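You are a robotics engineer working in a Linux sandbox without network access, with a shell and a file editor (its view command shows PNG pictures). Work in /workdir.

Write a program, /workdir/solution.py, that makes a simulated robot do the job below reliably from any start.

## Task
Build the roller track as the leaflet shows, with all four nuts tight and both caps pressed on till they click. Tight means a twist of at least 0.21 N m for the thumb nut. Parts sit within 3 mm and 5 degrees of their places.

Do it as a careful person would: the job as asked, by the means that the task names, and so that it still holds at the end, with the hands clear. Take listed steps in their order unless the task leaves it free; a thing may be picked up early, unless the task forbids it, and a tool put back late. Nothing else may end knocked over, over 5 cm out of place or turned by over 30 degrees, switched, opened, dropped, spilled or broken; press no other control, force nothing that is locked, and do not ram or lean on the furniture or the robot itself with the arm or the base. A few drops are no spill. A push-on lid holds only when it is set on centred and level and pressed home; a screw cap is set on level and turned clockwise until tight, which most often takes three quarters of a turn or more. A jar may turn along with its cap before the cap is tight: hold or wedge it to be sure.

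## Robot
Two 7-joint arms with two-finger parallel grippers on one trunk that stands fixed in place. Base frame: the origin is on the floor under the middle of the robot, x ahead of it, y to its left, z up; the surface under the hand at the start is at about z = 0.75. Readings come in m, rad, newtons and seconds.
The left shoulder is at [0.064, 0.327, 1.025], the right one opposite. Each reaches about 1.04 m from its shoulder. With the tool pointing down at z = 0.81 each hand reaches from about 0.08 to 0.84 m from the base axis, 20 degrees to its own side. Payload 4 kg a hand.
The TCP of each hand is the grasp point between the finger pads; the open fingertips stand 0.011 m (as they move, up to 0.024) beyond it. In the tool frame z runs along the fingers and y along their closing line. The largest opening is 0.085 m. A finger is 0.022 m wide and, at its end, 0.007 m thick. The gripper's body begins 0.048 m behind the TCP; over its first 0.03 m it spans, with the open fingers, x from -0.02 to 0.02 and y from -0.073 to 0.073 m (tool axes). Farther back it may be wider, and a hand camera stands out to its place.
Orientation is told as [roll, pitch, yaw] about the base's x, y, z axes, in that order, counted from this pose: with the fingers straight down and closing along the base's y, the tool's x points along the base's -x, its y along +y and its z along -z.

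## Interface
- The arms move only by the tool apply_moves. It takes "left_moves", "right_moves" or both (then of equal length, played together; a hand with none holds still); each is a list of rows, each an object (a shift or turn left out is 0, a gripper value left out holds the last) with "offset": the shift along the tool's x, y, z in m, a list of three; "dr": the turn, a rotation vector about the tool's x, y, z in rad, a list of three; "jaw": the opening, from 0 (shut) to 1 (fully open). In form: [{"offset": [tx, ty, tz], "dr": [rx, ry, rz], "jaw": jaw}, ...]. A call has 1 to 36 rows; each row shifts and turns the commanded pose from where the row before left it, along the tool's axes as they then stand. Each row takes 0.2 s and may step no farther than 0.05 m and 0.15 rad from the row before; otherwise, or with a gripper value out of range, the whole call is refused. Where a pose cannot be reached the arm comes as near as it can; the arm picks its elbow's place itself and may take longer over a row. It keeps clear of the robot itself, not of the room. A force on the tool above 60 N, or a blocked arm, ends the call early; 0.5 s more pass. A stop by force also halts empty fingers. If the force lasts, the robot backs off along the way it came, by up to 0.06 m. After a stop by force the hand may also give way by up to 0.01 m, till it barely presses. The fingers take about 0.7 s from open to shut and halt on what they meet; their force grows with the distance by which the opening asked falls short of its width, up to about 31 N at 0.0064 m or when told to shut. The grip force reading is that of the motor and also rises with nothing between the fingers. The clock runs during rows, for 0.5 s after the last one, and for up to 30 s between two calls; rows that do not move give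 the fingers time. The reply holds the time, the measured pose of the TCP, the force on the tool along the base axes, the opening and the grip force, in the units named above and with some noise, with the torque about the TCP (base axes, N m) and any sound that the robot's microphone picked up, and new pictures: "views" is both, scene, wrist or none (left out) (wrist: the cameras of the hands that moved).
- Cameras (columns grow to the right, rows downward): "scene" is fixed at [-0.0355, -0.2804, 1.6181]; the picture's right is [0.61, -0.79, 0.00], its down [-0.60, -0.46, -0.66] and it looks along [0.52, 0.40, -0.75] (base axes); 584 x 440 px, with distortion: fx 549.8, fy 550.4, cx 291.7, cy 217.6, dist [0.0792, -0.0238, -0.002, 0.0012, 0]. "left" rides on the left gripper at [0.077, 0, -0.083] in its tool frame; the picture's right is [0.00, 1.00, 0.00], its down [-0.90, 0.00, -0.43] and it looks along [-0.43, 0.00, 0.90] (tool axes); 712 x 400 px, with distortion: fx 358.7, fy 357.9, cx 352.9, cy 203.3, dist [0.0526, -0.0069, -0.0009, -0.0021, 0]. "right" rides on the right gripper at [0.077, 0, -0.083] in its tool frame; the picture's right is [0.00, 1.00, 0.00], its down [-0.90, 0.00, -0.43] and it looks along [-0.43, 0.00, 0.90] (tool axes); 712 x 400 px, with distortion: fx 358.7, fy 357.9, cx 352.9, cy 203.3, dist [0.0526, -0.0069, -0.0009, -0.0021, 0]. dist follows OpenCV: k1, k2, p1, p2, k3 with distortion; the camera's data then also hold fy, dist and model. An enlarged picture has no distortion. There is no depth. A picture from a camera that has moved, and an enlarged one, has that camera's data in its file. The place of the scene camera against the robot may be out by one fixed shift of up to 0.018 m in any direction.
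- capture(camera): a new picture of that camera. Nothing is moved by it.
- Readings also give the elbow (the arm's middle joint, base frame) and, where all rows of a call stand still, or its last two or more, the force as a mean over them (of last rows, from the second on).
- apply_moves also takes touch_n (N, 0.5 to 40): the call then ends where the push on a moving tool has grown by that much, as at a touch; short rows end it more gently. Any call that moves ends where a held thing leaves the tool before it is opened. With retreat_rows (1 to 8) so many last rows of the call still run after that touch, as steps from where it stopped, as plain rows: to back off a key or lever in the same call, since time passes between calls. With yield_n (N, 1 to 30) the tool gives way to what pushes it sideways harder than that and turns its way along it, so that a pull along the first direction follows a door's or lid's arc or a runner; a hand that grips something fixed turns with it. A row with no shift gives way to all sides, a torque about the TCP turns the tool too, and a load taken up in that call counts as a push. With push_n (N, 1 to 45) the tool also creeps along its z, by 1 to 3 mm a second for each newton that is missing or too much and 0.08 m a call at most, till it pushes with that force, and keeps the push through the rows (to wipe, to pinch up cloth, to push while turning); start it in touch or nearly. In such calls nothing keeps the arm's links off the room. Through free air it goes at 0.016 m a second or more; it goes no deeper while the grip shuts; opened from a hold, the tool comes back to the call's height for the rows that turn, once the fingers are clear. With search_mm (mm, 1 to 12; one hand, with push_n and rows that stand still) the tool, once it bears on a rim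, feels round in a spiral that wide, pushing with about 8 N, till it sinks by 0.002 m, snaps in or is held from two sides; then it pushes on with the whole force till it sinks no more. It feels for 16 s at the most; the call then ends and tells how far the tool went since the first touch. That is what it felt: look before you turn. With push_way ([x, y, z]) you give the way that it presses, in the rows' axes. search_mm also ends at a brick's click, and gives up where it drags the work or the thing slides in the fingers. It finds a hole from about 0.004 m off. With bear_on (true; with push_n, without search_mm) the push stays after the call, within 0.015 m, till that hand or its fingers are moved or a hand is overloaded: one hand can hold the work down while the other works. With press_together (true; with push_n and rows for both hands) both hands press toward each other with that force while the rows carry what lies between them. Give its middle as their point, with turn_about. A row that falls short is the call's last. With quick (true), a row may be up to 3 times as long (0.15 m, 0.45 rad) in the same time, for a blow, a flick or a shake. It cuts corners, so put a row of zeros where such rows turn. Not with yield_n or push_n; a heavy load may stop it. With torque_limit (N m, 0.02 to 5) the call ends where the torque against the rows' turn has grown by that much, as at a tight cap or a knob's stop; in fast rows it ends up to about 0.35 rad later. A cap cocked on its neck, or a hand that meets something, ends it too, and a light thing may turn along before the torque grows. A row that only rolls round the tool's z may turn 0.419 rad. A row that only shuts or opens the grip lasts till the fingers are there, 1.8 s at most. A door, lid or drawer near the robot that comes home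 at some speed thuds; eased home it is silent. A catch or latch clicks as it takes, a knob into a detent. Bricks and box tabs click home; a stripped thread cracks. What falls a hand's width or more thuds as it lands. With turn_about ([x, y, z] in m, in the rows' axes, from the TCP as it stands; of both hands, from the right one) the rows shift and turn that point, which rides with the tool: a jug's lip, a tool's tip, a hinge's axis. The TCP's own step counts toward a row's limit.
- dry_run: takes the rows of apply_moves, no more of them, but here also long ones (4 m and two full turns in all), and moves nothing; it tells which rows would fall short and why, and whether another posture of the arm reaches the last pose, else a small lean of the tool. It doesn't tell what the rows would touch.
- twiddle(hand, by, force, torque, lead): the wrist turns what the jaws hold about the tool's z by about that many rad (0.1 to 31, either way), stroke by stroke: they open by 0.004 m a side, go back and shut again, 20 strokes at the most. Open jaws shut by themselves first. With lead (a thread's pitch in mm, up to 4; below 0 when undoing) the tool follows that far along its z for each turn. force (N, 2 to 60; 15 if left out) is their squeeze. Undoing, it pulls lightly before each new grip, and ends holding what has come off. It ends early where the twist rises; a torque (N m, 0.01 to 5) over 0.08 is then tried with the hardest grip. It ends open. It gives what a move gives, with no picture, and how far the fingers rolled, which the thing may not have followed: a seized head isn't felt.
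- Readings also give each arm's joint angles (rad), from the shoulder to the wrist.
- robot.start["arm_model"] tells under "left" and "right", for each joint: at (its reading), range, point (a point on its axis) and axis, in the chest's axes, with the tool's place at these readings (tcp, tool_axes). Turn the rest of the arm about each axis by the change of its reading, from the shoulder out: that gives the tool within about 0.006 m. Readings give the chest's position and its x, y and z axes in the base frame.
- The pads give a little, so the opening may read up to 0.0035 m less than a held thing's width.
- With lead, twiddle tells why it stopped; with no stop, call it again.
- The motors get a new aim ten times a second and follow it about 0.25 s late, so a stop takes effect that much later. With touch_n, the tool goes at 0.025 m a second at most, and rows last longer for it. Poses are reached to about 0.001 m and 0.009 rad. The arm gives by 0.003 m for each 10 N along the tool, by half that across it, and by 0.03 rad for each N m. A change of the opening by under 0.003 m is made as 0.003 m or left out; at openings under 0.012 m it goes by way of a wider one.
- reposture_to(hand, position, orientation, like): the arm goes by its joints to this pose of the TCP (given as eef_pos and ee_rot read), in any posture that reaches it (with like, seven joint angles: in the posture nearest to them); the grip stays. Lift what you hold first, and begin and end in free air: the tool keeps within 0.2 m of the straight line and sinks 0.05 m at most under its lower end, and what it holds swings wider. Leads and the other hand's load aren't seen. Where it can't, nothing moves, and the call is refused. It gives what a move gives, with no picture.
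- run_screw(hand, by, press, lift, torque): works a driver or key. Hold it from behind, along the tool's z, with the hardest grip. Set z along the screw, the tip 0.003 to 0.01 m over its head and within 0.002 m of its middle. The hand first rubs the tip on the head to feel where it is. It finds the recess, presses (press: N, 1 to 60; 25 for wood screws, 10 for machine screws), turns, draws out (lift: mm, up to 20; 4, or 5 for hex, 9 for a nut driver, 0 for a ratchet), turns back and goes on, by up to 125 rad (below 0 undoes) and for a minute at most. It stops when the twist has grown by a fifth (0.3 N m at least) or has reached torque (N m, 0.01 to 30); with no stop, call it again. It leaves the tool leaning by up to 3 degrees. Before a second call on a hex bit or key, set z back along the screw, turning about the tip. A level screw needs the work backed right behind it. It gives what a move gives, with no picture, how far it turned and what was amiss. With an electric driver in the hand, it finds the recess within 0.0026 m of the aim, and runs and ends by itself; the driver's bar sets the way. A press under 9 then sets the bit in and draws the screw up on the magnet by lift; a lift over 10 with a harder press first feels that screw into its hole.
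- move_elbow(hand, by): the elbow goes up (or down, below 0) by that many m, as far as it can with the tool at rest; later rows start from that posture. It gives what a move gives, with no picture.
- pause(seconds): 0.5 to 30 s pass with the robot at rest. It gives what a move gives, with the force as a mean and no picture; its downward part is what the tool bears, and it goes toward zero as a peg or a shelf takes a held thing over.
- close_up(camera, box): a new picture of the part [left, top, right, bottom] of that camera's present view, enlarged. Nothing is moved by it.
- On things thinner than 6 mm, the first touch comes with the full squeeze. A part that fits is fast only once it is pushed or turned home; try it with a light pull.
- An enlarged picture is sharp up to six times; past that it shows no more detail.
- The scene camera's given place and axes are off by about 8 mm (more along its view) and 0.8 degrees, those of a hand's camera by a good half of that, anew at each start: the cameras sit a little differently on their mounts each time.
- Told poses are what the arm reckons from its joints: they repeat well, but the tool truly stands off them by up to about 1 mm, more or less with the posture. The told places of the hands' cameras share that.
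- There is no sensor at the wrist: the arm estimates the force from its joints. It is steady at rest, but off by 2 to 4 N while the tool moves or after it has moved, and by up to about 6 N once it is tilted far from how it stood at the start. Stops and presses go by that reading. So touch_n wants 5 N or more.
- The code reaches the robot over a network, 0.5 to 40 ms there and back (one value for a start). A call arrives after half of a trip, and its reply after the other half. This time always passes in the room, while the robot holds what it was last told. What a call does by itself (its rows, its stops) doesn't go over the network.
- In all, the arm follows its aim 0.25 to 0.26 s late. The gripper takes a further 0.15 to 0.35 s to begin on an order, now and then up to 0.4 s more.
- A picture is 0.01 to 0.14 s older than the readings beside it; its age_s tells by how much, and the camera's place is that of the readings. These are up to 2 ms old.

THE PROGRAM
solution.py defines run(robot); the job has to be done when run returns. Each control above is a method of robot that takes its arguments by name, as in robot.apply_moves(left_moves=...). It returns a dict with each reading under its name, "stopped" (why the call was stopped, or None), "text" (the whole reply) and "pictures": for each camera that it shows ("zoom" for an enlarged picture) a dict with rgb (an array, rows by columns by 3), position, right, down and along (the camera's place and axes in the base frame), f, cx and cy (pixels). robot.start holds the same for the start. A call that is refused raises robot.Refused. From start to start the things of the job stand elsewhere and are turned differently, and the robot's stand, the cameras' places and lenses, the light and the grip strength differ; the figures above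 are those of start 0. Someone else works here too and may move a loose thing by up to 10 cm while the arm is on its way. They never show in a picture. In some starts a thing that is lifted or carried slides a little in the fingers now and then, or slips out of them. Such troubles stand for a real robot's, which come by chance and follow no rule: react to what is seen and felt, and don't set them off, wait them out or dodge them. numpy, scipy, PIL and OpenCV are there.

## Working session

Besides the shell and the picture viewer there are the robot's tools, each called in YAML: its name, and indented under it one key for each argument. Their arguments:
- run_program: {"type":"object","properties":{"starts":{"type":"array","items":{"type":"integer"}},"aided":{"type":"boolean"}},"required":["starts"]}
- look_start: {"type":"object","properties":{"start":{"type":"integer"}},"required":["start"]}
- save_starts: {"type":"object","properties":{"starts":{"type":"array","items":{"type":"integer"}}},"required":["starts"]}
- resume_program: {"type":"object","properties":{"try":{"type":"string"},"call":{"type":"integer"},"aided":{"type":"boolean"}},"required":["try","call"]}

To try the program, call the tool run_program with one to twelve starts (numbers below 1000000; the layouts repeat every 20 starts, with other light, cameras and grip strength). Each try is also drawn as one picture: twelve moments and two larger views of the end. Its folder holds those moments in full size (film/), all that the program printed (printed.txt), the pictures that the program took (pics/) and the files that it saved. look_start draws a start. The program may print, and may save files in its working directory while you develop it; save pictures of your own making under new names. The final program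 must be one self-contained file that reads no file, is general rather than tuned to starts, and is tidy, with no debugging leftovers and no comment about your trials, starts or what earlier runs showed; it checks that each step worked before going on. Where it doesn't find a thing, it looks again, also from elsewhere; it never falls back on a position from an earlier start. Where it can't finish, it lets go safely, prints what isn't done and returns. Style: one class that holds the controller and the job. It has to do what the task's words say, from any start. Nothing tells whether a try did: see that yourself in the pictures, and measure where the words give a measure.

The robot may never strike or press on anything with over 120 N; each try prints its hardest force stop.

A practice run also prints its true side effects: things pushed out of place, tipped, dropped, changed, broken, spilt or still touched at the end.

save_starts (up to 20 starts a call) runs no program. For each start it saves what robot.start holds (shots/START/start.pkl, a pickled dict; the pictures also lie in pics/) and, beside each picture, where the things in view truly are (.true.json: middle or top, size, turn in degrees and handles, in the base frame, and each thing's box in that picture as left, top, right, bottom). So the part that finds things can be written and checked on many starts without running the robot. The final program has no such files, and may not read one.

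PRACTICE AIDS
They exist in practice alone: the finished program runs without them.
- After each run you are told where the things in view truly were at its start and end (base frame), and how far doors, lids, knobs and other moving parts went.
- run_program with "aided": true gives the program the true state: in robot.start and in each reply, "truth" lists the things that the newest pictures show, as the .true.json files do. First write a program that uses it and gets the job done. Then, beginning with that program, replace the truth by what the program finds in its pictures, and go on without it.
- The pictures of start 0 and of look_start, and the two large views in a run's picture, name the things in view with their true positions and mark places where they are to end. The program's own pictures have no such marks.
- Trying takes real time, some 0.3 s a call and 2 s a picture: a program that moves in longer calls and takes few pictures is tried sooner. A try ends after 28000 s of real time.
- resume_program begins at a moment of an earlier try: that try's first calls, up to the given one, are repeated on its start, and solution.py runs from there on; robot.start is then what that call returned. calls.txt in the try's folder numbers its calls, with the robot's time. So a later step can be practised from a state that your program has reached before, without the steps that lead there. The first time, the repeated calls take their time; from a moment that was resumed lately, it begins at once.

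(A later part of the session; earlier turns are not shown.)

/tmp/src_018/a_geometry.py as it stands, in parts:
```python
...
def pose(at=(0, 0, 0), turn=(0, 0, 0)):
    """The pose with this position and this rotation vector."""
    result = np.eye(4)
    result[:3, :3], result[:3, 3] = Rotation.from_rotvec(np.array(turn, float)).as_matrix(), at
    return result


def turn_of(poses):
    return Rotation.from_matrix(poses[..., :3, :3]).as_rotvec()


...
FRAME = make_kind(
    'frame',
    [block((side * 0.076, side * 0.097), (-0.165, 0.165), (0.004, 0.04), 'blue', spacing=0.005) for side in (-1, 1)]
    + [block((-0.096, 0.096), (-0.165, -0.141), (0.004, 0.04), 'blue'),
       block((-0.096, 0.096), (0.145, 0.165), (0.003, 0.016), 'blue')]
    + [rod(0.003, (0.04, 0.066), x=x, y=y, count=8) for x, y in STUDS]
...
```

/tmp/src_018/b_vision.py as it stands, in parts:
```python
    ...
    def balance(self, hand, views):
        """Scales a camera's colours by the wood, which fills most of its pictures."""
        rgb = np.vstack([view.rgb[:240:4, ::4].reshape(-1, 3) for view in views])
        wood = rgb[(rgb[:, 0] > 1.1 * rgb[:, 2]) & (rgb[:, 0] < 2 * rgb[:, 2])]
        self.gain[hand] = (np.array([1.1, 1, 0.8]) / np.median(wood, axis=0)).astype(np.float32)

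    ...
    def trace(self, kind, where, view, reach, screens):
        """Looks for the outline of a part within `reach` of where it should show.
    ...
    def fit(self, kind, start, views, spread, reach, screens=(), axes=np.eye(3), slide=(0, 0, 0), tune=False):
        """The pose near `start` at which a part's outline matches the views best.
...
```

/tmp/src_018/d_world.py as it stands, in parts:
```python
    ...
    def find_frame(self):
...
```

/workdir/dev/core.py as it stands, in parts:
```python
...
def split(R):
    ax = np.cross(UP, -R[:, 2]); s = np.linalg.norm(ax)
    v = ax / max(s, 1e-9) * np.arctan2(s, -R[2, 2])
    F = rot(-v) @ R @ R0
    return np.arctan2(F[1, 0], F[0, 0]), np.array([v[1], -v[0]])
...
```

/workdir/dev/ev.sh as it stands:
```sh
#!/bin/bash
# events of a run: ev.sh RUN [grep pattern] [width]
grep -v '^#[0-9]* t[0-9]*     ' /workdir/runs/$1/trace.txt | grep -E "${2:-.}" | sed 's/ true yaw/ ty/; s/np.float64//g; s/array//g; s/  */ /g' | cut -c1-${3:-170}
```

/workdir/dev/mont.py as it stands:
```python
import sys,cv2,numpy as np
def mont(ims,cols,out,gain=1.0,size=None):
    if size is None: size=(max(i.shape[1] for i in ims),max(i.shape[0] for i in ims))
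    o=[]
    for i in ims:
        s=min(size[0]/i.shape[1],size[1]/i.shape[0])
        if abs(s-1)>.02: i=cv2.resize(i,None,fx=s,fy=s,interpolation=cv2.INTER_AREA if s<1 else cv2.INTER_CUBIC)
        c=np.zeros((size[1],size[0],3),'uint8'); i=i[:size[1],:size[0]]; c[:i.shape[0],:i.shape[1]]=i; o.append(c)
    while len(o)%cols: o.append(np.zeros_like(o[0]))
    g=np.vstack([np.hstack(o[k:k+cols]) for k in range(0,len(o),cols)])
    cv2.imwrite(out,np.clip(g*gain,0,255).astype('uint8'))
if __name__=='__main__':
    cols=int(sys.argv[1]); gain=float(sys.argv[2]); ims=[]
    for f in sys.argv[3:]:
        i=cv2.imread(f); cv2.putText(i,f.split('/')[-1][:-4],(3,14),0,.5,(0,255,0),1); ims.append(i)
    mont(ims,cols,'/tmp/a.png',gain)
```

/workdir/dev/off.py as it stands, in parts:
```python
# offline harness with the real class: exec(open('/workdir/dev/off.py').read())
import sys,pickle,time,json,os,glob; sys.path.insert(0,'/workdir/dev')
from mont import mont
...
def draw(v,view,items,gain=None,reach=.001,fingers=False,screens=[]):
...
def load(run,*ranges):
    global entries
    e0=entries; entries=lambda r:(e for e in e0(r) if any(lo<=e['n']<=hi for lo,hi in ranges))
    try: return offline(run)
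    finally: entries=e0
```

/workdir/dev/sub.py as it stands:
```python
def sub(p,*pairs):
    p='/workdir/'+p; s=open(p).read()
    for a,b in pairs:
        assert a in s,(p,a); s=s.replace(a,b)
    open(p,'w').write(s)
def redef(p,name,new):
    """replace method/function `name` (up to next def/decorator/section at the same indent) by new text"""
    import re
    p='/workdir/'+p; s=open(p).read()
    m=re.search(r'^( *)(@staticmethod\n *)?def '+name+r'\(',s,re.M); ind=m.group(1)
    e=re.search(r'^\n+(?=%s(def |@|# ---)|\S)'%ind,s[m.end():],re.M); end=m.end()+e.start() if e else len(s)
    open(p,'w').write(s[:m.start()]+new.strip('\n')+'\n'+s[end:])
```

```bash
cd /workdir; dev/ev.sh 018_start118 'calib|survey|track|confirm|TROUBLE' 130 | head -70; for s in 108 109 110 112 113 114 115 116 117 119; do dev/ev.sh 018_start$s 'calib' 130; done
```

```text
#27 t39 calib right [-3.7 -2.1 -4.2] [-9.4 -0.2 1. ] sup 0.65 frame [0.6119 0.0732 0.7519] z[0. 0. 1.] x[ 1. -0.004] 
#55 t86 calib left [ 6.8 -6.3 3.4] [-0. -5. -2.] sup 0.60 frame [0.6103 0.0737 0.7519] z[0. 0. 1.] x[ 1. -0.] 
#55 t86 survey frame [0.6104 0.0733 0.7519] z[0. 0. 1.] x[1. 0.001] [('rolle', [0.74, 0.73, 0.73, 0.73, 0.7, 0.67]), ('guide', [0.
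#67 t123 track sup 0.87 [-1.4 -2.7 0. ] yaw -1.2 
#72 t132 track sup 0.82 [0. 0. 0.] yaw -1.4 
#73 t132 confirm True sup 0.86 [-1. -0.3 1.1] roller [ 0.6078 -0.0397 0.787 ] z[ 1. -0. -0.01] x[-0.009 0. ] 
#85 t149 track sup 0.83 [ 0.2 1.9 -0. ] yaw -2.3 
#90 t157 track sup 0.85 [-0.1 0.1 0. ] yaw -2.3 
#91 t157 confirm True sup 0.90 [ 0.9 -0.6 0.6] roller [0.6098 0.012 0.7864] z[ 1. 0. -0.01] x[-0.011 0. ] 
#103 t173 track sup 0.87 [-0.5 0.6 -0. ] yaw -2.1 
#108 t182 track sup 0.87 [0.5 0.3 0. ] yaw -1.9 
#109 t182 confirm True sup 0.90 [ 0.1 -1.4 0.4] roller [0.6092 0.0621 0.7863] z[ 1. -0.01 -0.01] x[-0.006 0. ] 
#121 t198 track sup 0.85 [ 0.1 -0.2 -0. ] yaw -2.4 
#126 t207 track sup 0.80 [-0.7 -0.2 -0. ] yaw -1.9 
#127 t207 confirm True sup 0.91 [ 0.7 -0.6 0.5] roller [0.6092 0.1126 0.7864] z[ 1. -0. -0.01] x[-0.01 0. ] 
#139 t224 track sup 0.88 [ 0.4 -0.4 0. ] yaw -2.4 
#144 t232 track sup 0.86 [ 0.1 -0.1 -0. ] yaw -2.1 
#145 t232 confirm True sup 0.88 [ 0.4 -1.1 0.5] roller [0.6096 0.1616 0.7864] z[ 1. -0. -0.01] x[-0.009 0. ] 
#157 t249 track sup 0.81 [-0.1 -0.3 0. ] yaw -3.1 
#162 t257 track sup 0.72 [-0.4 -0.3 -0. ] yaw -2.4 
#163 t257 confirm True sup 0.90 [ 0.6 -0.8 0.4] roller [0.6094 0.2114 0.7863] z[ 1. -0. -0.01] x[-0.009 0. ] 
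#182 t284 track sup 0.64 [0. 0. 0.] yaw -2.4 
#187 t290 track sup 0.80 [ 0.2 -0. 0. ] yaw -2.4 
#188 t290 confirm True sup 0.92 [0.2 0.5 0.5] guide rail [0.5238 0.0879 0.7994] z[-0. -0. 1.] x[0.003 1. ] 
#225 t337 survey frame [0.578 0.0743 0.7519] z[0. 0. 1.] x[1. 0.019] [('rolle', []), ('guide', [0.83]), ('thumb', [0.8, 0.79, 0.77
#237 t375 track sup 0.00 [0. 0. 0.] yaw 18.9 
#243 t388 track sup 0.00 [0. 0. 0.] yaw 18.9 
#244 t388 confirm True sup 0.91 [-2.5 0.5 -0.2] guide rail [0.6602 0.0914 0.7987] z[-0. -0. 1.] x[-0.012 1. ] 
#258 t412 track sup 0.90 [ 0.1 0.7 -0. ] yaw 19.1 
#264 t434 track sup 0.91 [ 0.1 0.3 -0. ] yaw 19.4 
#265 t434 confirm True sup 0.88 [ 0.4 -0.8 -1. ] thumb nut [ 0.4953 -0.0121 0.8189] z[-0.01 0. 1. ] x[1. 0.021] 
#277 t450 track sup 0.20 [0. 0. 0.] yaw 19.4 
#283 t460 track sup 0.73 [ 0. -0.1 0. ] yaw 19.4 
#284 t460 confirm True sup 0.83 [ 0.6 -0.1 -1.1] thumb nut [0.4917 0.1884 0.8188] z[-0. -0. 1.] x[1. 0.019] 
#296 t477 track sup 0.60 [0. 0. 0.] yaw 19.4 
#302 t493 track sup 0.86 [-0. 0.4 -0. ] yaw 19.4 
#303 t493 confirm True sup 0.86 [ 0.7 -0.3 -0.8] thumb nut [ 0.6655 -0.008 0.8191] z[-0. -0.01 1. ] x[1. 0.02] 
#317 t519 track sup 0.00 [0. 0. 0.] yaw 19.4 
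#323 t530 track sup 0.00 [0. 0. 0.] yaw 19.4 
#324 t530 confirm False sup 0.83 [-2.9 -2.3 0.1] thumb nut [0.6581 0.19 0.82 ] z[-0.01 0. 1. ] x[1. 0.018] 
#324 t530 TROUBLE the thumb nut is not in its seat
#354 t571 survey frame [0.5778 0.0741 0.7519] z[0. 0. 1.] x[1. 0.019] [('rolle', []), ('guide', []), ('thumb', []), ('end s', [0.8
#357 t593 track sup 0.94 [-1. 2.5 -0. ] yaw 18.8 
#368 t791 track sup 0.93 [ 0.1 -0.3 0. ] yaw 19.5 
#369 t791 confirm True sup 0.83 [0.6 0.6 0.1] thumb nut [ 0.4942 -0.0097 0.814 ] z[0.01 0.01 1. ] x[1. 0.019] 
#372 t794 track sup 0.00 [0. 0. 0.] yaw 19.5 
#383 t976 track sup 0.43 [0. 0. 0.] yaw 19.5 
#384 t976 confirm True sup 0.73 [-1.6 -0.3 0.2] thumb nut [0.4881 0.1894 0.8141] z[-0.01 0.01 1. ] x[1. 0.02] 
#389 t985 track sup 0.87 [ 0. -0.3 0. ] yaw 19.2 
#399 t1182 track sup 0.94 [ 1.6 -1.9 -0. ] yaw 19.3 
#400 t1182 confirm True sup 0.80 [ 0. -0.1 -0.7] thumb nut [ 0.6652 -0.0093 0.8132] z[-0. 0.01 1. ] x[1. 0.017] 
#405 t1197 track sup 0.00 [0. 0. 0.] yaw 19.3 
#416 t1390 track sup 0.33 [0. 0. 0.] yaw 19.3 
#417 t1390 confirm False sup 0.78 [-3.7 2. 0.2] thumb nut [0.6576 0.1928 0.8141] z[0. 0.01 1. ] x[1. 0.018] 
#431 t1412 track sup 0.77 [-0. 0.4 -0. ] yaw 19.7 
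#436 t1419 track sup 0.74 [ 0. -0.2 -0. ] yaw 19.6 
#437 t1419 confirm True sup 0.94 [ 0.3 -0.1 -0.5] end stop [ 0.5819 -0.0788 0.8064] z[0. 0. 1.] x[1. 0.021] 
#449 t1434 track sup 0.14 [0. 0. 0.] yaw 19.6 
#455 t1458 track sup 0.80 [ 0.1 0.4 -0. ] yaw 19.7 
#456 t1458 confirm True sup 0.87 [ 0.6 0.4 -0. ] cap [ 0.5373 -0.0788 0.8329] z[0. 0. 1.] x[1. 0.019] 
#462 t1467 TROUBLE the fingers met something above the cap
#491 t1502 survey frame [0.5768 0.074 0.7519] z[0. 0. 1.] x[1. 0.021] [('rolle', []), ('guide', []), ('thumb', []), ('end s', []),
#509 t1544 track sup 0.76 [ 0. 0.4 -0. ] yaw 21.7 
#515 t1566 track sup 0.77 [ 0.1 -0. -0. ] yaw 21.8 
#516 t1566 confirm True sup 0.82 [ 1. 0.3 -0.5] cap [ 0.6262 -0.0773 0.8324] z[-0. 0. 1.] x[1. 0.022] 
#27 t38 calib right [ 3.6 3.1 -3.7] [-7.9 -1.6 2.4] sup 0.69 frame [0.5105 0.0242 0.7572] z[0. 0. 1.] x[ 1. -0.003] 
#55 t86 calib left [ -4. 2. -14.7] [ -7.8 -3. -11.8] sup 0.74 frame [0.5103 0.0247 0.7572] z[0. 0. 1.] x[ 1. -0.001] 
#27 t39 calib right [-2.5 -3.9 8.3] [-6.3 -5.5 -9.7] sup 0.71 frame [0.6652 0.0789 0.7559] z[0. 0. 1.] x[ 1. -0.006] 
#55 t88 calib left [ 0.2 -1.2 5.4] [ 3.5 -3.4 -5.7] sup 0.68 frame [0.6642 0.0791 0.7559] z[0. 0. 1.] x[ 1. -0.005] 
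#27 t37 calib right [ 3.2 -0.7 6.7] [2.5 1.9 1.8] sup 0.73 frame [0.5606 0.1256 0.756 ] z[0. 0. 1.] x[ 1. -0.002] 
#55 t84 calib left [ 4.7 -3.8 8.6] [-8.5 -3.2 -1.4] sup 0.71 frame [0.5601 0.1246 0.756 ] z[0. 0. 1.] x[ 1. -0.001] 
#27 t40 calib right [-2.4 -2.5 2.8] [ 2.1 -9. -0.3] sup 0.73 frame [ 0.6106 -0.0259 0.7566] z[0. 0. 1.] x[1. 0.] 
#55 t88 calib left [ 1. -2.8 -9.8] [-5.1 -5.8 -7.5] sup 0.71 frame [ 0.6093 -0.0256 0.7566] z[0. 0. 1.] x[ 1. -0.] 
#27 t37 calib right [-4. 3.6 4. ] [-6.8 -0.6 3. ] sup 0.67 frame [0.5594 0.0256 0.7568] z[0. 0. 1.] x[ 1. -0.001] 
#55 t82 calib left [ 3.4 -1.5 -7.5] [-7.6 -2.4 0.4] sup 0.70 frame [0.5599 0.0255 0.7568] z[0. 0. 1.] x[1. 0.] 
#27 t50 calib right [1.5 3.8 7.4] [-5.5 7.3 5.9] sup 0.72 frame [0.5614 0.1251 0.7565] z[0. 0. 1.] x[ 1. -0.001] 
#55 t95 calib left [-3.6 -0.2 -0.2] [ -4.1 2.5 -12. ] sup 0.69 frame [0.5608 0.1248 0.7565] z[0. 0. 1.] x[1. 0.] 
#27 t43 calib right [1. 3.7 1.8] [ 1.6 11.2 1.7] sup 0.75 frame [ 0.6105 -0.0254 0.7575] z[0. 0. 1.] x[ 1. -0.001] 
#55 t93 calib left [-2.8 6.7 -6.5] [-1.5 3.5 3.8] sup 0.71 frame [ 0.6104 -0.0255 0.7575] z[0. 0. 1.] x[ 1. -0.] 
#27 t39 calib right [-0.3 2.8 -7.5] [-6. -3.1 -7. ] sup 0.74 frame [ 0.6138 -0.0071 0.7579] z[0. 0. 1.] x[ 1. -0.001] 
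#55 t86 calib left [ -6.1 -2.4 -12.1] [-6.2 6. 2.4] sup 0.72 frame [ 0.614 -0.0093 0.7579] z[0. 0. 1.] x[ 1. -0.002] 
#27 t38 calib right [-0.5 -4.4 0.1] [-0.2 -5.5 -3.5] sup 0.71 frame [0.5611 0.0253 0.7566] z[0. 0. 1.] x[1. 0.001] 
#55 t84 calib left [2.1 2.3 4.3] [ 6.7 -0.7 -5.7] sup 0.73 frame [0.5612 0.025 0.7566] z[0. 0. 1.] x[1. 0.001] 
#27 t38 calib right [ 2.1 -0.1 5.4] [-1.9 7.9 8.3] sup 0.69 frame [0.6088 0.0753 0.7566] z[0. 0. 1.] x[ 1. -0.001] 
#55 t86 calib left [-1.6 3.5 5.9] [ 6.1 -4.7 -8.3] sup 0.72 frame [0.6096 0.0758 0.7566] z[0. 0. 1.] x[1. 0.001] 
```

```bash
cd /workdir; cat > dev/t_cal.py <<'E'
exec(open('/workdir/dev/off.py').read())
def cal(run):
    d,V=load(run,(0,56)); d.p=lambda *a:None; V=[v for v in V if not v.zoom]; R=[v for v in V if v.hand=='right'][:12]; L=[v for v in V if v.hand=='left'][:12]
    return d,R,L
if __name__=='__main__':
    d,R,L=cal(sys.argv[1]); d.balance('right',R[:6]); d.overview=R[:6]; d.find_frame(); print('first',d.frame.pose[:3,3])
    where=d.frame.pose
    for reach in (.015,.008,.003,.008,.003,.008,.003,.003):
        f=d.fit(FRAME,where,R,[0.02,0.02,0.02,0.001,0.001,0.1],reach,tune=True); where=f.pose
        print(reach,where[:3,3],turn_of(where),d.mount['right'][:3,3]*1e3,turn_of(d.mount['right'])*1e3,round(f.support,3),round(f.evidence),f.scores.round(2))
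    mont([draw(d,v,[(FRAME,where)]) for v in R[4:]],2,'/tmp/a.png')
E
python3 dev/t_cal.py 018_start118; head -30 runs/018_start118/trace.txt | cut -c1-200
```

```text
first [0.6124 0.0736 0.7495]
0.015 [0.6119 0.0732 0.7517] [ 0.0001 -0.0004 -0.0042] [-3.7728 -1.9572 -4.007 ] [-8.7843 -0.0571  1.0376] 0.861 824 [0.   0.   0.7  0.86 0.81 0.86 0.69 0.86 0.89 0.81 0.69 0.87]
0.008 [0.6119 0.0732 0.7521] [ 0.0002 -0.0006 -0.0042] [-3.8407 -1.8242 -4.4352] [-9.011   0.1805  1.0773] 0.862 848 [0.   0.   0.68 0.85 0.82 0.86 0.69 0.86 0.89 0.81 0.69 0.88]
0.003 [0.6119 0.0732 0.7519] [ 0.0003 -0.0009 -0.0041] [-3.7086 -2.0702 -4.1663] [-9.3593 -0.1505  1.0305] 0.862 827 [0.   0.   0.67 0.86 0.83 0.87 0.68 0.84 0.9  0.82 0.68 0.87]
0.008 [0.6119 0.0732 0.7521] [ 0.0004 -0.001  -0.004 ] [-3.8975 -1.7881 -4.381 ] [-8.9588  0.3991  1.1113] 0.865 872 [0.   0.   0.68 0.86 0.82 0.87 0.69 0.85 0.89 0.83 0.7  0.88]
0.003 [0.6119 0.0732 0.7521] [ 0.0005 -0.0011 -0.0039] [-3.9106 -1.7732 -4.3852] [-8.9259  0.4381  1.1175] 0.865 872 [0.   0.   0.68 0.86 0.82 0.87 0.68 0.85 0.89 0.83 0.7  0.88]
0.008 [0.6119 0.0732 0.7519] [ 0.0005 -0.0014 -0.0041] [-3.7499 -2.0948 -4.1526] [-9.3905 -0.0512  1.1452] 0.863 828 [0.   0.   0.66 0.86 0.83 0.87 0.69 0.84 0.9  0.82 0.68 0.87]
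0.003 [0.6119 0.0732 0.7518] [ 0.0006 -0.0015 -0.0039] [-3.8343 -2.0374 -4.0439] [-9.21    0.2169  1.1924] 0.865 852 [0.   0.   0.66 0.86 0.83 0.87 0.69 0.84 0.9  0.84 0.68 0.87]
0.003 [0.6119 0.0732 0.7519] [ 0.0006 -0.0017 -0.0041] [-3.7438 -2.1059 -4.1575] [-9.4302 -0.0519  1.1682] 0.862 827 [0.   0.   0.67 0.85 0.83 0.87 0.69 0.84 0.91 0.81 0.68 0.87]
#1 t3     repos l [0.3396 0.4806 1.0302] [0.   0.   1.57] F [-1.2, -2.3, -1.3] Mz -0.12 w 0.0852 q [-1.   0.1 -0.6  1.8  0.   1.2  2. ] 
#2 t6     apply r [ 0.4402 -0.3204  1.04  ] [-0.    0.   -1.57] F [-0.2, 0.7, -0.9] Mz 0.13 w 0.0852 q [-0.2  0.2 -0.2  1.7  0.   1.3  1.5] 
#4 t7     apply r [ 0.6206 -0.3199  1.0405] [-0.    0.   -1.57] F [-1.4, 0.8, -1.1] Mz 0.01 w 0.0852 q [-0.1  0.6 -0.2  1.   0.1  1.5  1.5] 
#6 t9     apply r [ 0.6198 -0.26    1.0403] [ 0.   -0.01 -0.6 ] F [0.5, 0.8, -1.6] Mz -0.07 w 0.0852 q [-0.1  0.7 -0.4  1.   0.3  1.5  2.3] 
#8 t11     apply r [ 0.5404 -0.1603  1.0399] [ 0.   -0.   -1.57] F [-0.3, -0.6, -0.4] Mz -0.05 w 0.0852 q [ 0.2  0.5 -0.2  1.2  0.1  1.4  1.1] 
#10 t13     apply r [0.54   0.0209 1.04  ] [-0.    0.   -1.57] F [-0.6, 0.7, -1.9] Mz -0.02 w 0.0852 q [ 0.5  0.7 -0.2  0.8  0.2  1.6  0.9] 
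#12 t17     apply r [ 0.42   -0.0799  1.0396] [-0.  -0.  -0.2] F [-0.5, 0.9, -1.3] Mz -0.1 w 0.0852 q [ 0.2  0.4 -0.6  1.5  0.2  1.4  2.1] 
#14 t19     apply r [0.6046 0.0708 0.9558] [-0.    0.   -0.16] F [-0.9, 0.0, -0.1] Mz -0.1 w 0.0852 q [ 0.5  1.1 -0.5  0.4  0.4  1.7  2.2] 
#16 t22     apply r [0.5481 0.1226 0.9323] [ 0.03 -0.49 -0.97] F [-1.9, 0.8, -1.6] Mz 0.26 w 0.0852 q [ 0.9  1.1 -0.2  0.5  0.6  1.7  1.2] 
#18 t24     apply r [0.539  0.0907 0.9377] [ 0.44  0.   -1.76] F [-1.3, 1.4, -1.4] Mz -0.09 w 0.0852 q [ 0.9  0.7 -0.1  1.3  0.5  1.   0.2] 
#20 t28     apply r [0.6067 0.0674 0.9542] [0.   0.   3.02] F [0.1, -0.3, -1.2] Mz -0.02 w 0.0852 q [ 0.6  1.   0.1  0.5 -0.   1.6 -0.7] 
#22 t32     apply r [0.6132 0.0739 0.8948] [-0.    0.   -0.94] F [-0.4, 0.4, -1.1] Mz -0.02 w 0.0852 q [ 0.6  1.1 -0.3  0.5  0.2  1.5  1.5] 
#23 t32     apply r [0.6117 0.0737 0.8705] [ 0.   -0.   -0.93] F [-0.3, 2.5, 0.1] Mz 0.05 w 0.0852 q [ 0.6  1.1 -0.3  0.6  0.2  1.4  1.5] 
#25 t38     apply r [0.6116 0.0739 0.8939] [0.   0.   2.21] F [-0.3, 0.7, -1.5] Mz 0.16 w 0.0852 q [ 0.7  1.1  0.2  0.6 -0.2  1.5 -1.5] 
#26 t39     apply r [0.6127 0.0731 0.8696] [ 0.   -0.    2.21] F [0.8, 1.7, -2.1] Mz 0.02 w 0.0852 q [ 0.7  1.1  0.2  0.6 -0.2  1.4 -1.5] 
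#27 t39 calib right [-3.7 -2.1 -4.2] [-9.4 -0.2  1. ] sup 0.65 frame [0.6119 0.0732 0.7519] z[0. 0. 1.] x[ 1.    -0.004] 
#28 t42     apply r [0.6022 0.0658 0.9672] [ 0.   -0.    2.21] F [-0.1, 1.2, -2.1] Mz 0.05 w 0.0852 q [ 0.7  1.   0.2  0.5 -0.2  1.7 -1.5] 
#29 t53     repos r [ 0.3401 -0.4795  1.0299] [-0.    0.   -1.58] F [-0.2, 0.4, -1.6] Mz 0.04 w 0.0852 q [-1.   0.1 -0.5  1.8  0.   1.2  2. ] 
#30 t55     apply l [0.4407 0.3195 1.0401] [-0.    0.    1.57] F [-2.9, -1.1, -1.6] Mz -0.2 w 0.0852 q [-0.6  0.3 -0.8  1.6  0.2  1.3  1.3] 
#32 t56     apply l [0.6197 0.3203 1.0404] [0.   0.   1.57] F [-1.7, 0.8, -2.3] Mz 0.0 w 0.0852 q [-0.3  0.7 -0.6  1.   0.4  1.6  1.3] 
#34 t58     apply l [0.6196 0.2606 1.0396] [-0.  -0.   0.6] F [-1.5, 1.3, -2.3] Mz 0.01 w 0.0852 q [-0.2  0.8 -0.9  1.   0.5  1.6  2.1] 
#36 t60     apply l [0.5395 0.16   1.0393] [ 0.   -0.    1.58] F [-0.9, -1.1, -0.2] Mz -0.02 w 0.0852 q [-0.   0.6 -0.7  1.2  0.3  1.5  1. ] 
#38 t62     apply l [ 0.5388 -0.0208  1.041 ] [0.   0.   1.56] F [-1.3, -1.7, -2.1] Mz -0.01 w 0.0852 q [ 0.4  0.8 -0.6  0.8  0.4  1.6  0.8] 
#40 t64     apply l [0.4202 0.0804 1.0402] [-0.   -0.01  0.2 ] F [-0.7, -2.0, -0.3] Mz 0.05 w 0.0852 q [-0.1  0.5 -1.1  1.5  0.4  1.4  1.9] 
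#42 t69     apply l [0.6087 0.0727 0.9549] [0.01 0.01 0.36] F [-3.9, -2.0, -1.5] Mz 0.05 w 0.0852 q [ 0.1  0.9 -0.8  0.9  0.6  1.5  2. ] 
#44 t72     apply l [ 0.578  -0.0048  0.9349] [-0.   -0.5   1.16] F [-4.3, -2.5, 0.0] Mz -0.13 w 0.0852 q [ 0.7  1.  -0.4  0.8  0.8  1.7  1. ] 
#46 t74     apply l [0.5412 0.0413 0.9403] [-0.45  0.    1.96] F [0.1, 0.5, -1.2] Mz -0.12 w 0.0852 q [ 0.5  0.6 -0.4  1.5  0.8  1.  -0.1] 
#48 t77     apply l [0.6152 0.0727 0.9572] [ 0.   -0.   -2.83] F [-0.3, -0.6, -2.4] Mz -0.09 w 0.0852 q [ 0.3  0.8 -0.2  0.9  0.2  1.4 -0.8] 
#50 t79     apply l [0.6113 0.0725 0.8959] [-0.    0.   -2.01] F [0.7, -0.3, -0.8] Mz 0.02 w 0.0852 q [ 0.4  0.8 -0.   1.1  0.   1.2 -1.6] 
#51 t80     apply l [0.6131 0.0731 0.8724] [ 0.    0.   -2.02] F [-0.9, -0.4, -3.0] Mz -0.07 w 0.0852 q [ 0.4  0.9 -0.   1.1  0.   1.2 -1.6] 
```

View /tmp/a.png

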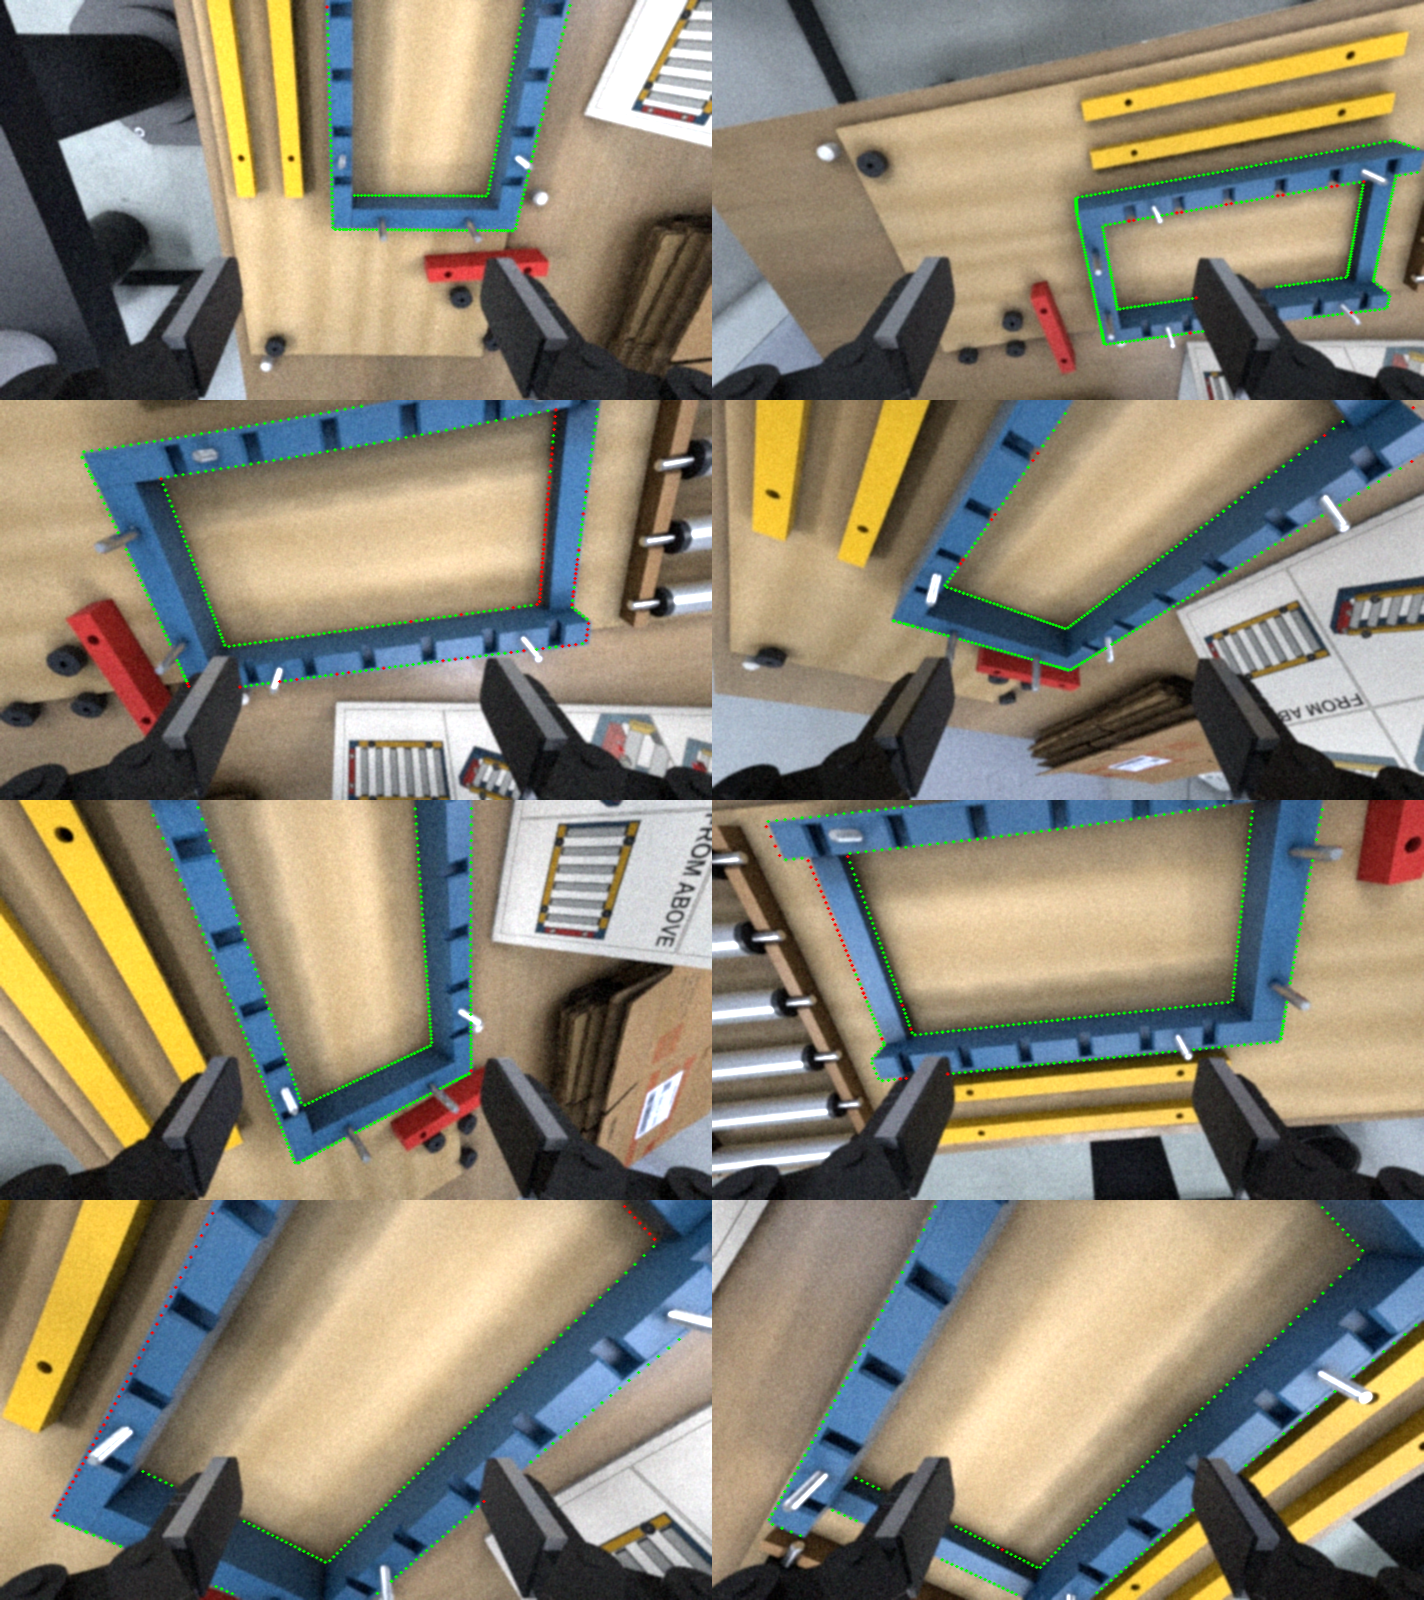

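```bash
cd /workdir; cat > /tmp/t.py <<'E'
import sys; __name__='x'
exec(open('/workdir/dev/t_cal.py').read())
d,R,L=cal('018_start118'); T=pose((.61,.075,.7575))
for h,W in (('right',R),('left',L)):
    d.balance(h,W[:6]); 
    print(h,'ages',[round(v.state['pictures'][h].get('age_s',-1),2) for v in W], 'f',W[0].focal,W[0].middle,W[0].lens)
    for name,sp in (('free',[.02,.02,.02,.001,.001,.1]),('tiltfree',[.02,.02,.02,.03,.03,.1]),('fixed',[1e-5]*6)):
        where=T; d.mount[h]=np.eye(4)
        for reach in (.015,.008,.003,.003):
            f=d.fit(FRAME,where,W,sp,reach,tune=True); where=f.pose
        print(name,where[:3,3],turn_of(where),d.mount[h][:3,3]*1e3,turn_of(d.mount[h])*1e3,round(f.support,3),round(f.evidence),f.scores.round(2))
    for v in W:
        f=d.fit(FRAME,T,[v],[.005]*3+[.02]*3,.004); print('  ',v.n,((f.pose-T)[:3,3]*1e3).round(1),(turn_of(f.pose)*1e3).round(1),round(f.support,2))
E
python3 /tmp/t.py
```

```text
right ages [0.11, 0.1, 0.11, 0.12, 0.11, 0.11, 0.12, 0.1, 0.12, 0.12, 0.1, 0.12] f [358.7 357.9] [352.9 203.3] [ 0.0526 -0.0069 -0.0009 -0.0021  0.    ]
free [0.6119 0.0732 0.7522] [ 0.0004 -0.001  -0.004 ] [-3.8864 -1.7793 -4.3937] [-8.9648  0.3831  1.0719] 0.865 873 [0.   0.   0.68 0.86 0.82 0.87 0.68 0.85 0.89 0.83 0.7  0.88]
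tiltfree [0.6119 0.0732 0.7518] [ 0.0005 -0.0027 -0.0039] [-3.8896 -2.0179 -4.025 ] [-9.1431  0.4206  1.2443] 0.865 853 [0.   0.   0.66 0.86 0.83 0.87 0.69 0.84 0.91 0.83 0.68 0.87]
fixed [0.61   0.075  0.7575] [-0.  0.  0.] [-4.2348  4.3174 -7.9293] [ 1.4027  4.5101 -5.2061] 0.642 314 [0.   0.   0.7  0.31 0.74 0.85 0.22 0.82 0.85 0.35 0.1  0.6 ]
   3 [0. 0. 0.] [0. 0. 0.] 0.0
   5 [0. 0. 0.] [0. 0. 0.] 0.0
   7 [ 1.  -0.   0.3] [4.1 0.  0.4] 0.91
   9 [ 0.3 -2.2  0.4] [ 0.5 -0.4  4.9] 0.95
   11 [ 1.2 -0.5 -0. ] [ 0.8 -1.4  2.5] 0.96
   13 [ 0.2 -0.1 -1.6] [3.8 6.  3.5] 0.94
   15 [ 3.4 -0.5  0.5] [4.3 1.4 3.2] 0.96
   17 [ 1.1 -1.2 -1.2] [3.4 3.1 3.9] 0.94
   19 [ 0.2 -1.2 -0.7] [-0.4 -3.2  5.4] 0.95
   21 [ 0.6 -2.4 -1.6] [-5.5 -5.   3.8] 0.94
   24 [ 2.4 -1.5  1.1] [ 8.1 -0.1  3.8] 0.96
   27 [ 0.5 -0.3 -0.1] [-10.6  -5.5   4.6] 0.92
left ages [0.11, 0.12, 0.11, 0.12, 0.13, 0.1, 0.12, 0.11, 0.12, 0.12, 0.12, 0.1] f [358.7 357.9] [352.9 203.3] [ 0.0526 -0.0069 -0.0009 -0.0021  0.    ]
free [0.6101 0.0739 0.7584] [ 0.0003 -0.0018 -0.003 ] [ 5.0717 -5.3371 -2.1009] [-5.2045 -1.5275 -0.2203] 0.893 1057 [0.84 0.86 0.85 0.68 0.88 0.86 0.72 0.88 0.89 0.87 0.8  0.78]
tiltfree [0.6101 0.0739 0.7582] [ 0.0009 -0.0051 -0.0027] [ 5.2391 -5.3994 -1.9162] [-5.0619 -1.8971 -0.6128] 0.891 1053 [0.84 0.85 0.86 0.69 0.88 0.85 0.71 0.88 0.89 0.86 0.82 0.81]
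fixed [0.61   0.075  0.7575] [-0. -0. -0.] [ 4.7961 -6.3084 -0.9209] [-7.6621  0.5331 -2.0154] 0.849 959 [0.84 0.71 0.76 0.67 0.9  0.85 0.67 0.85 0.87 0.65 0.76 0.85]
   31 [0.1 0.1 0. ] [ 2.8 -0.  -2.3] 0.93
   33 [ 0.9 -0.8 -0.9] [-0.3  0.1 -1. ] 0.94
   35 [ 0.2 -1.3  0.2] [-1.7  0.9 -3.4] 0.97
   37 [-0.6  0.5 -1.1] [ 0.9 -0.1  6. ] 0.92
   39 [-0.1 -0.1 -0.4] [ 1.3 -1.6 -1.1] 0.96
   41 [0.4 0.2 0.2] [-2.8 -2.2  1.6] 0.92
   43 [ 0.3 -1.  -1.9] [-5.4 -5.4 -0.7] 0.97
   45 [ 0.4  1.  -0.1] [ 0.1 -3.5 -3.3] 0.96
   47 [ 0.  -1.5  0. ] [ 2.4 -2.5 -1.2] 0.96
   49 [-0.2 -2.  -0.7] [ 0.2  6.  -0.9] 0.91
   52 [ 0.  -0.8 -1.4] [-1.9  6.3 -1.3] 0.94
   55 [-0.1 -0.6  0.5] [ 0.3 -3.9 -0.9] 0.95
```

```bash
cd /workdir; python3 - <<'E'
import glob,re,numpy as np
z={}
for f in sorted(glob.glob('runs/01[0-9]_start*/trace.txt'))+sorted(glob.glob('runs/00[6-9]_start*/trace.txt')):
    for l in open(f):
        if ' calib right' in l:
            m=re.search(r'frame \[([^\]]*)\]',l); z[f.split('/')[1]]=float(m[1].split()[2]); break
v=np.array(list(z.values())); print(len(v),v.mean(),v.std()); print(sorted((round(b*1e3-757.5,1),a) for a,b in z.items())[:8], sorted((round(b*1e3-757.5,1),a) for a,b in z.items())[-5:])
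E
grep -A4 'plandrag' runs/017_start82/trace.txt | cut -c1-220 | sed -n 5,32p; python3 -c "
import json;print([t for t in json.load(open('/workdir/shots/18/pics/000_scene.true.json'))['things'] if 'frame' in t['name'] or 'rail' in t['name']])"
```

```text
82 0.7568487804878049 0.001117296814336542
[(-5.6, '018_start118'), (-3.5, '014_start48'), (-2.7, '017_start89'), (-2.5, '017_start81'), (-2.2, '016_start87'), (-1.9, '014_start47'), (-1.7, '012_start39'), (-1.6, '011_start2')] [(0.6, '017_start83'), (0.8, '014_start50'), (1.1, '015_start63'), (1.6, '012_start22'), (4.5, '015_start66')]
#413 t770 identify sup 0.91 [0.86 0.88 0.83 0.85] guide rail [ 0.5959 -0.0104  0.7666] z[1.   0.01 0.  ] x[-0.011  1.   ] err [ 0.9  1.6 -0.4] true yaw -90.0 tilt 90
--
#413 t770 plandrag guide rail right [-0.02   -0.0002  0.    ] yaw -179 [-0.014  -0.0001  0.0332]
#414 t774     apply r [ 0.5816 -0.01    0.8597] [ 0.    0.   -3.13] F [-1.1, 0.1, -1.3] Mz -0.16 w 0.0 q [ 0.6  0.9  0.2  1.1 -0.2  1.2 -0.4] 
#415 t777     apply r [ 0.5823 -0.0096  0.8006] [-0.   -0.   -3.13] F [-0.6, 0.1, 0.5] Mz -0.12 w 0.0 q [ 0.6  1.   0.2  1.2 -0.2  1.  -0.4] stopped in row 13 (right hand): the force on the tool changed by as much as was
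#416 t780     apply r [ 0.5618 -0.0101  0.7825] [-0.   -0.   -3.13] F [0.1, 1.0, 0.4] Mz -0.06 w 0.0 q [ 0.7  0.9  0.2  1.3 -0.2  1.  -0.4] 
#417 t781     apply r [ 0.5612 -0.0103  0.8027] [-0.   -0.   -3.13] F [-0.4, -0.2, -1.7] Mz -0.16 w 0.0 q [ 0.7  0.9  0.2  1.2 -0.2  1.  -0.4] 
--
#457 t832 plandrag guide rail right [-0.0231  0.0096  0.    ] yaw -158 [-0.0074 -0.0031  0.0307]
#458 t865     repos l [0.3399 0.4808 1.0299] [0.   0.   1.58] F [-0.1, 1.5, -0.7] Mz -0.04 w 0.0851 q [-1.   0.1 -0.6  1.8  0.   1.2  2. ] 
#459 t868     apply r [ 0.5022 -0.0151  0.8995] [ 0.   -0.01 -2.75] F [-0.2, 1.2, -0.7] Mz -0.24 w 0.0499 q [ 0.6  0.7  0.1  1.4 -0.   1.1 -0.2] 
#460 t869     apply r [ 0.5019 -0.015   0.8537] [-0.    0.   -2.75] F [-0.5, 0.6, -1.0] Mz -0.04 w 0.0499 q [ 0.6  0.7  0.   1.4 -0.   1.  -0.2] 
#461 t869 identify sup 0.92 [0.63 0.89 0.86 0.87] guide rail [ 0.5098 -0.0117  0.7633] z[ 0. -0.  1.] x[-0.064  0.998] err [ 0.8  1.3 -1.7] true yaw -86.0 tilt 180
--
#461 t869 plandrag guide rail right [-0.025  0.     0.   ] yaw -150 [-0.0069 -0.004   0.0307]
#462 t872     apply r [ 0.5031 -0.0161  0.8544] [ 0.    0.   -2.62] F [-1.2, 0.5, -1.8] Mz -0.17 w 0.0 q [ 0.6  0.7  0.   1.4 -0.   1.  -0.1] 
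#463 t876     apply r [ 0.5028 -0.0158  0.7957] [-0.   -0.   -2.62] F [-0.9, 0.6, 0.4] Mz -0.08 w 0.0 q [ 0.6  0.8  0.   1.5 -0.   0.9 -0.1] stopped in row 13 (right hand): the force on the tool changed by as much as was
#464 t879     apply r [ 0.4807 -0.0139  0.7957] [-0.    0.01 -2.62] F [1.5, 0.6, 9.2] Mz -0.15 w 0.0 q [ 0.6  0.8  0.   1.6 -0.   0.8 -0.1] 
#465 t880     apply r [ 0.4778 -0.0144  0.8102] [ 0.   -0.   -2.62] F [-0.4, 1.2, -2.4] Mz -0.19 w 0.0 q [ 0.6  0.8  0.   1.5 -0.   0.8 -0.1] 
--
#504 t928 plandrag guide rail left [-0.0106 -0.0106  0.    ] yaw 135 [0.     0.     0.0315]
#505 t958     apply l [ 0.4777 -0.0109  0.9005] [-0.   -0.01  2.36] F [0.1, 0.8, -1.3] Mz 0.14 w 0.0504 q [ 0.5  0.7 -0.3  1.4  0.2  1.1 -0.1] 
#506 t959     apply l [ 0.4787 -0.011   0.8489] [-0.    0.    2.35] F [0.6, 1.1, -1.5] Mz 0.06 w 0.0504 q [ 0.5  0.8 -0.3  1.4  0.3  1.  -0.1] 
#507 t959 identify sup 0.86 [0.79 0.85 0.8  0.77] guide rail [ 0.4782 -0.0118  0.7575] z[-0.02  0.01  1.  ] x[0.011 1.   ] err [1.2 1.2 0.5] true yaw -91.0 tilt 180
#507 t959 plan guide rail {} 0.8s None
--
#507 t959 plandrag guide rail left [-0.0106 -0.0106  0.    ] yaw 135 [0.     0.     0.0319]
#508 t964     apply l [ 0.4785 -0.0117  0.849 ] [0.   0.   2.36] F [-0.1, 1.0, -1.9] Mz 0.05 w 0.0 q [ 0.5  0.8 -0.3  1.4  0.3  1.  -0.1] 
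[{'name': 'track frame', 'centre': [0.61, 0.075, 0.797], 'size': [0.33, 0.194, 0.079], 'yaw': -90.0, 'tilt': 0, 'foot_top_z': [0.758, 0.837], 'box': [205, 147, 312, 286]}, {'name': 'guide rail', 'centre': [0.47, 0.08, 0.765], 'size': [0.29, 0.019, 0.014], 'yaw': -90.0, 'tilt': 0, 'foot_top_z': [0.758, 0.772], 'box': [318, 204, 330, 283]}, {'name': 'guide rail', 'centre': [0.418, 0.08, 0.765], 'size': [0.29, 0.019, 0.014], 'yaw': -90.0, 'tilt': 0, 'foot_top_z': [0.758, 0.772], 'box': [344, 186, 356, 285]}]
```

```bash
cd /workdir; python3 - <<'E'
exec(open('/workdir/dev/sub.py').read())
sub('dev/off.py',("entries=lambda r:(e for e in e0(r) if any","entries=lambda r:(e for e in itertools.takewhile(lambda e:e['n']<=max(hi for lo,hi in ranges),e0(r)) if any"),("import sys,pickle","import itertools,sys,pickle"))
E
cat > /tmp/t.py <<'E'
import sys; __name__='x'
exec(open('/workdir/dev/t_cal.py').read())
for run in sys.argv[1:]:
    d,R,L=cal(run); T=pose((*[t for t in d.things if 'frame' in t['name']][0]['centre'][:2],.758)); row=run
    for name,z in (('free',.02),('fixed',1e-5)):
      P=[]
      for h,W in (('right',R),('left',L)):
        d.balance(h,W[:6]); where=T if name=='fixed' or h=='right' else P[0]; d.mount[h]=np.eye(4)
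        for reach in (.015,.008,.003):
            f=d.fit(FRAME,where,W,[.02,.02,z if h=='right' else 1e-5,.001,.001,.1],reach,tune=True); where=f.pose
        P.append(where); row+=f' | {name} {h[0]} {((where-T)[:3,3]*1e3).round(1)} {turn_of(where)[2]*1e3:.1f} {f.support:.2f}'
    print(row,flush=True)
E
(python3 /tmp/t.py 018_start118 015_start66 014_start48 017_start89 018_start108 018_start109 > /tmp/o1 &  python3 /tmp/t.py 017_start81 016_start87 018_start110 018_start112 018_start113 018_start114 > /tmp/o2; wait); cat /tmp/o1 /tmp/o2 | sed 's/  */ /g'
```

```text
018_start118 | free r [ 1.9 -1.8 -6.1] -4.1 0.86 | free l [ 0.3 -1.3 -6.1] -0.4 0.79 | fixed r [ 1.5 -2. -0. ] -1.7 0.78 | fixed l [ 0.1 -1. 0. ] -3.0 0.89
015_start66 | free r [0.7 0.2 4. ] 3.1 0.89 | free l [ 0.8 -1.3 4. ] -3.3 0.78 | fixed r [1. 0.1 0. ] 2.1 0.84 | fixed l [ 0.8 -0.8 -0. ] -0.7 0.86
014_start48 | free r [ 0.1 0. -4. ] -3.4 0.90 | free l [-0.5 -0.9 -4. ] 3.4 0.92 | fixed r [-0. -0.1 -0. ] -0.3 0.85 | fixed l [-0.7 -0.7 -0. ] 1.2 0.89
017_start89 | free r [-0.5 -0.6 -3.3] -7.7 0.88 | free l [ 0.7 0. -3.3] -2.1 0.86 | fixed r [-0.7 -0.6 -0. ] -5.7 0.85 | fixed l [ 0.2 -0.2 -0. ] -3.2 0.85
018_start108 | free r [ 0.5 -0.8 -0.8] -3.2 0.95 | free l [ 0.3 -0.3 -0.8] -0.8 0.96 | fixed r [ 0.4 -0.7 -0. ] -2.4 0.95 | fixed l [ 0.3 -0.3 -0. ] -1.2 0.95
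018_start109 | free r [ 1.2 -0.1 -2.1] -6.3 0.95 | free l [ 0.2 0.1 -2.1] -5.0 0.92 | fixed r [ 1. -0.1 -0. ] -5.0 0.94 | fixed l [ 0.1 0.1 -0. ] -5.7 0.92
017_start81 | free r [ 1.2 0.4 -3. ] -1.3 0.95 | free l [ 1. 0.2 -3. ] 0.5 0.94 | fixed r [ 1.1 0.4 -0. ] 0.4 0.91 | fixed l [ 0.8 0.3 -0. ] -0.3 0.94
016_start87 | free r [ 0.4 0.6 -2.7] 1.0 0.92 | free l [ 0.6 -0.4 -2.7] -1.9 0.92 | fixed r [ 0.3 0.6 -0. ] 3.3 0.89 | fixed l [ 0.5 -0.5 -0. ] -4.0 0.94
018_start110 | free r [ 0.6 0.6 -2. ] -1.9 0.96 | free l [ 0.1 -0.4 -2. ] -1.3 0.95 | fixed r [ 0.5 0.6 -0. ] -0.0 0.94 | fixed l [ 0. -0.4 -0. ] -1.9 0.95
018_start112 | free r [ 0.6 -0.9 -1.4] 0.4 0.95 | free l [-0.7 -0.6 -1.4] -0.4 0.93 | fixed r [ 0.5 -0.9 -0. ] 0.9 0.94 | fixed l [-0.7 -0.6 0. ] -0.9 0.94
018_start113 | free r [-0.6 0.6 -1.2] -0.7 0.93 | free l [-0.1 0.5 -1.2] 0.1 0.92 | fixed r [-0.6 0.6 -0. ] 0.3 0.92 | fixed l [-0.2 0.5 -0. ] -0.8 0.91
018_start114 | free r [ 1.4 0.1 -1.5] -1.1 0.95 | free l [ 0.8 -0.2 -1.5] 0.4 0.95 | fixed r [ 1.3 0.1 -0. ] 0.2 0.94 | fixed l [ 0.8 -0.3 -0. ] -0.0 0.94
```

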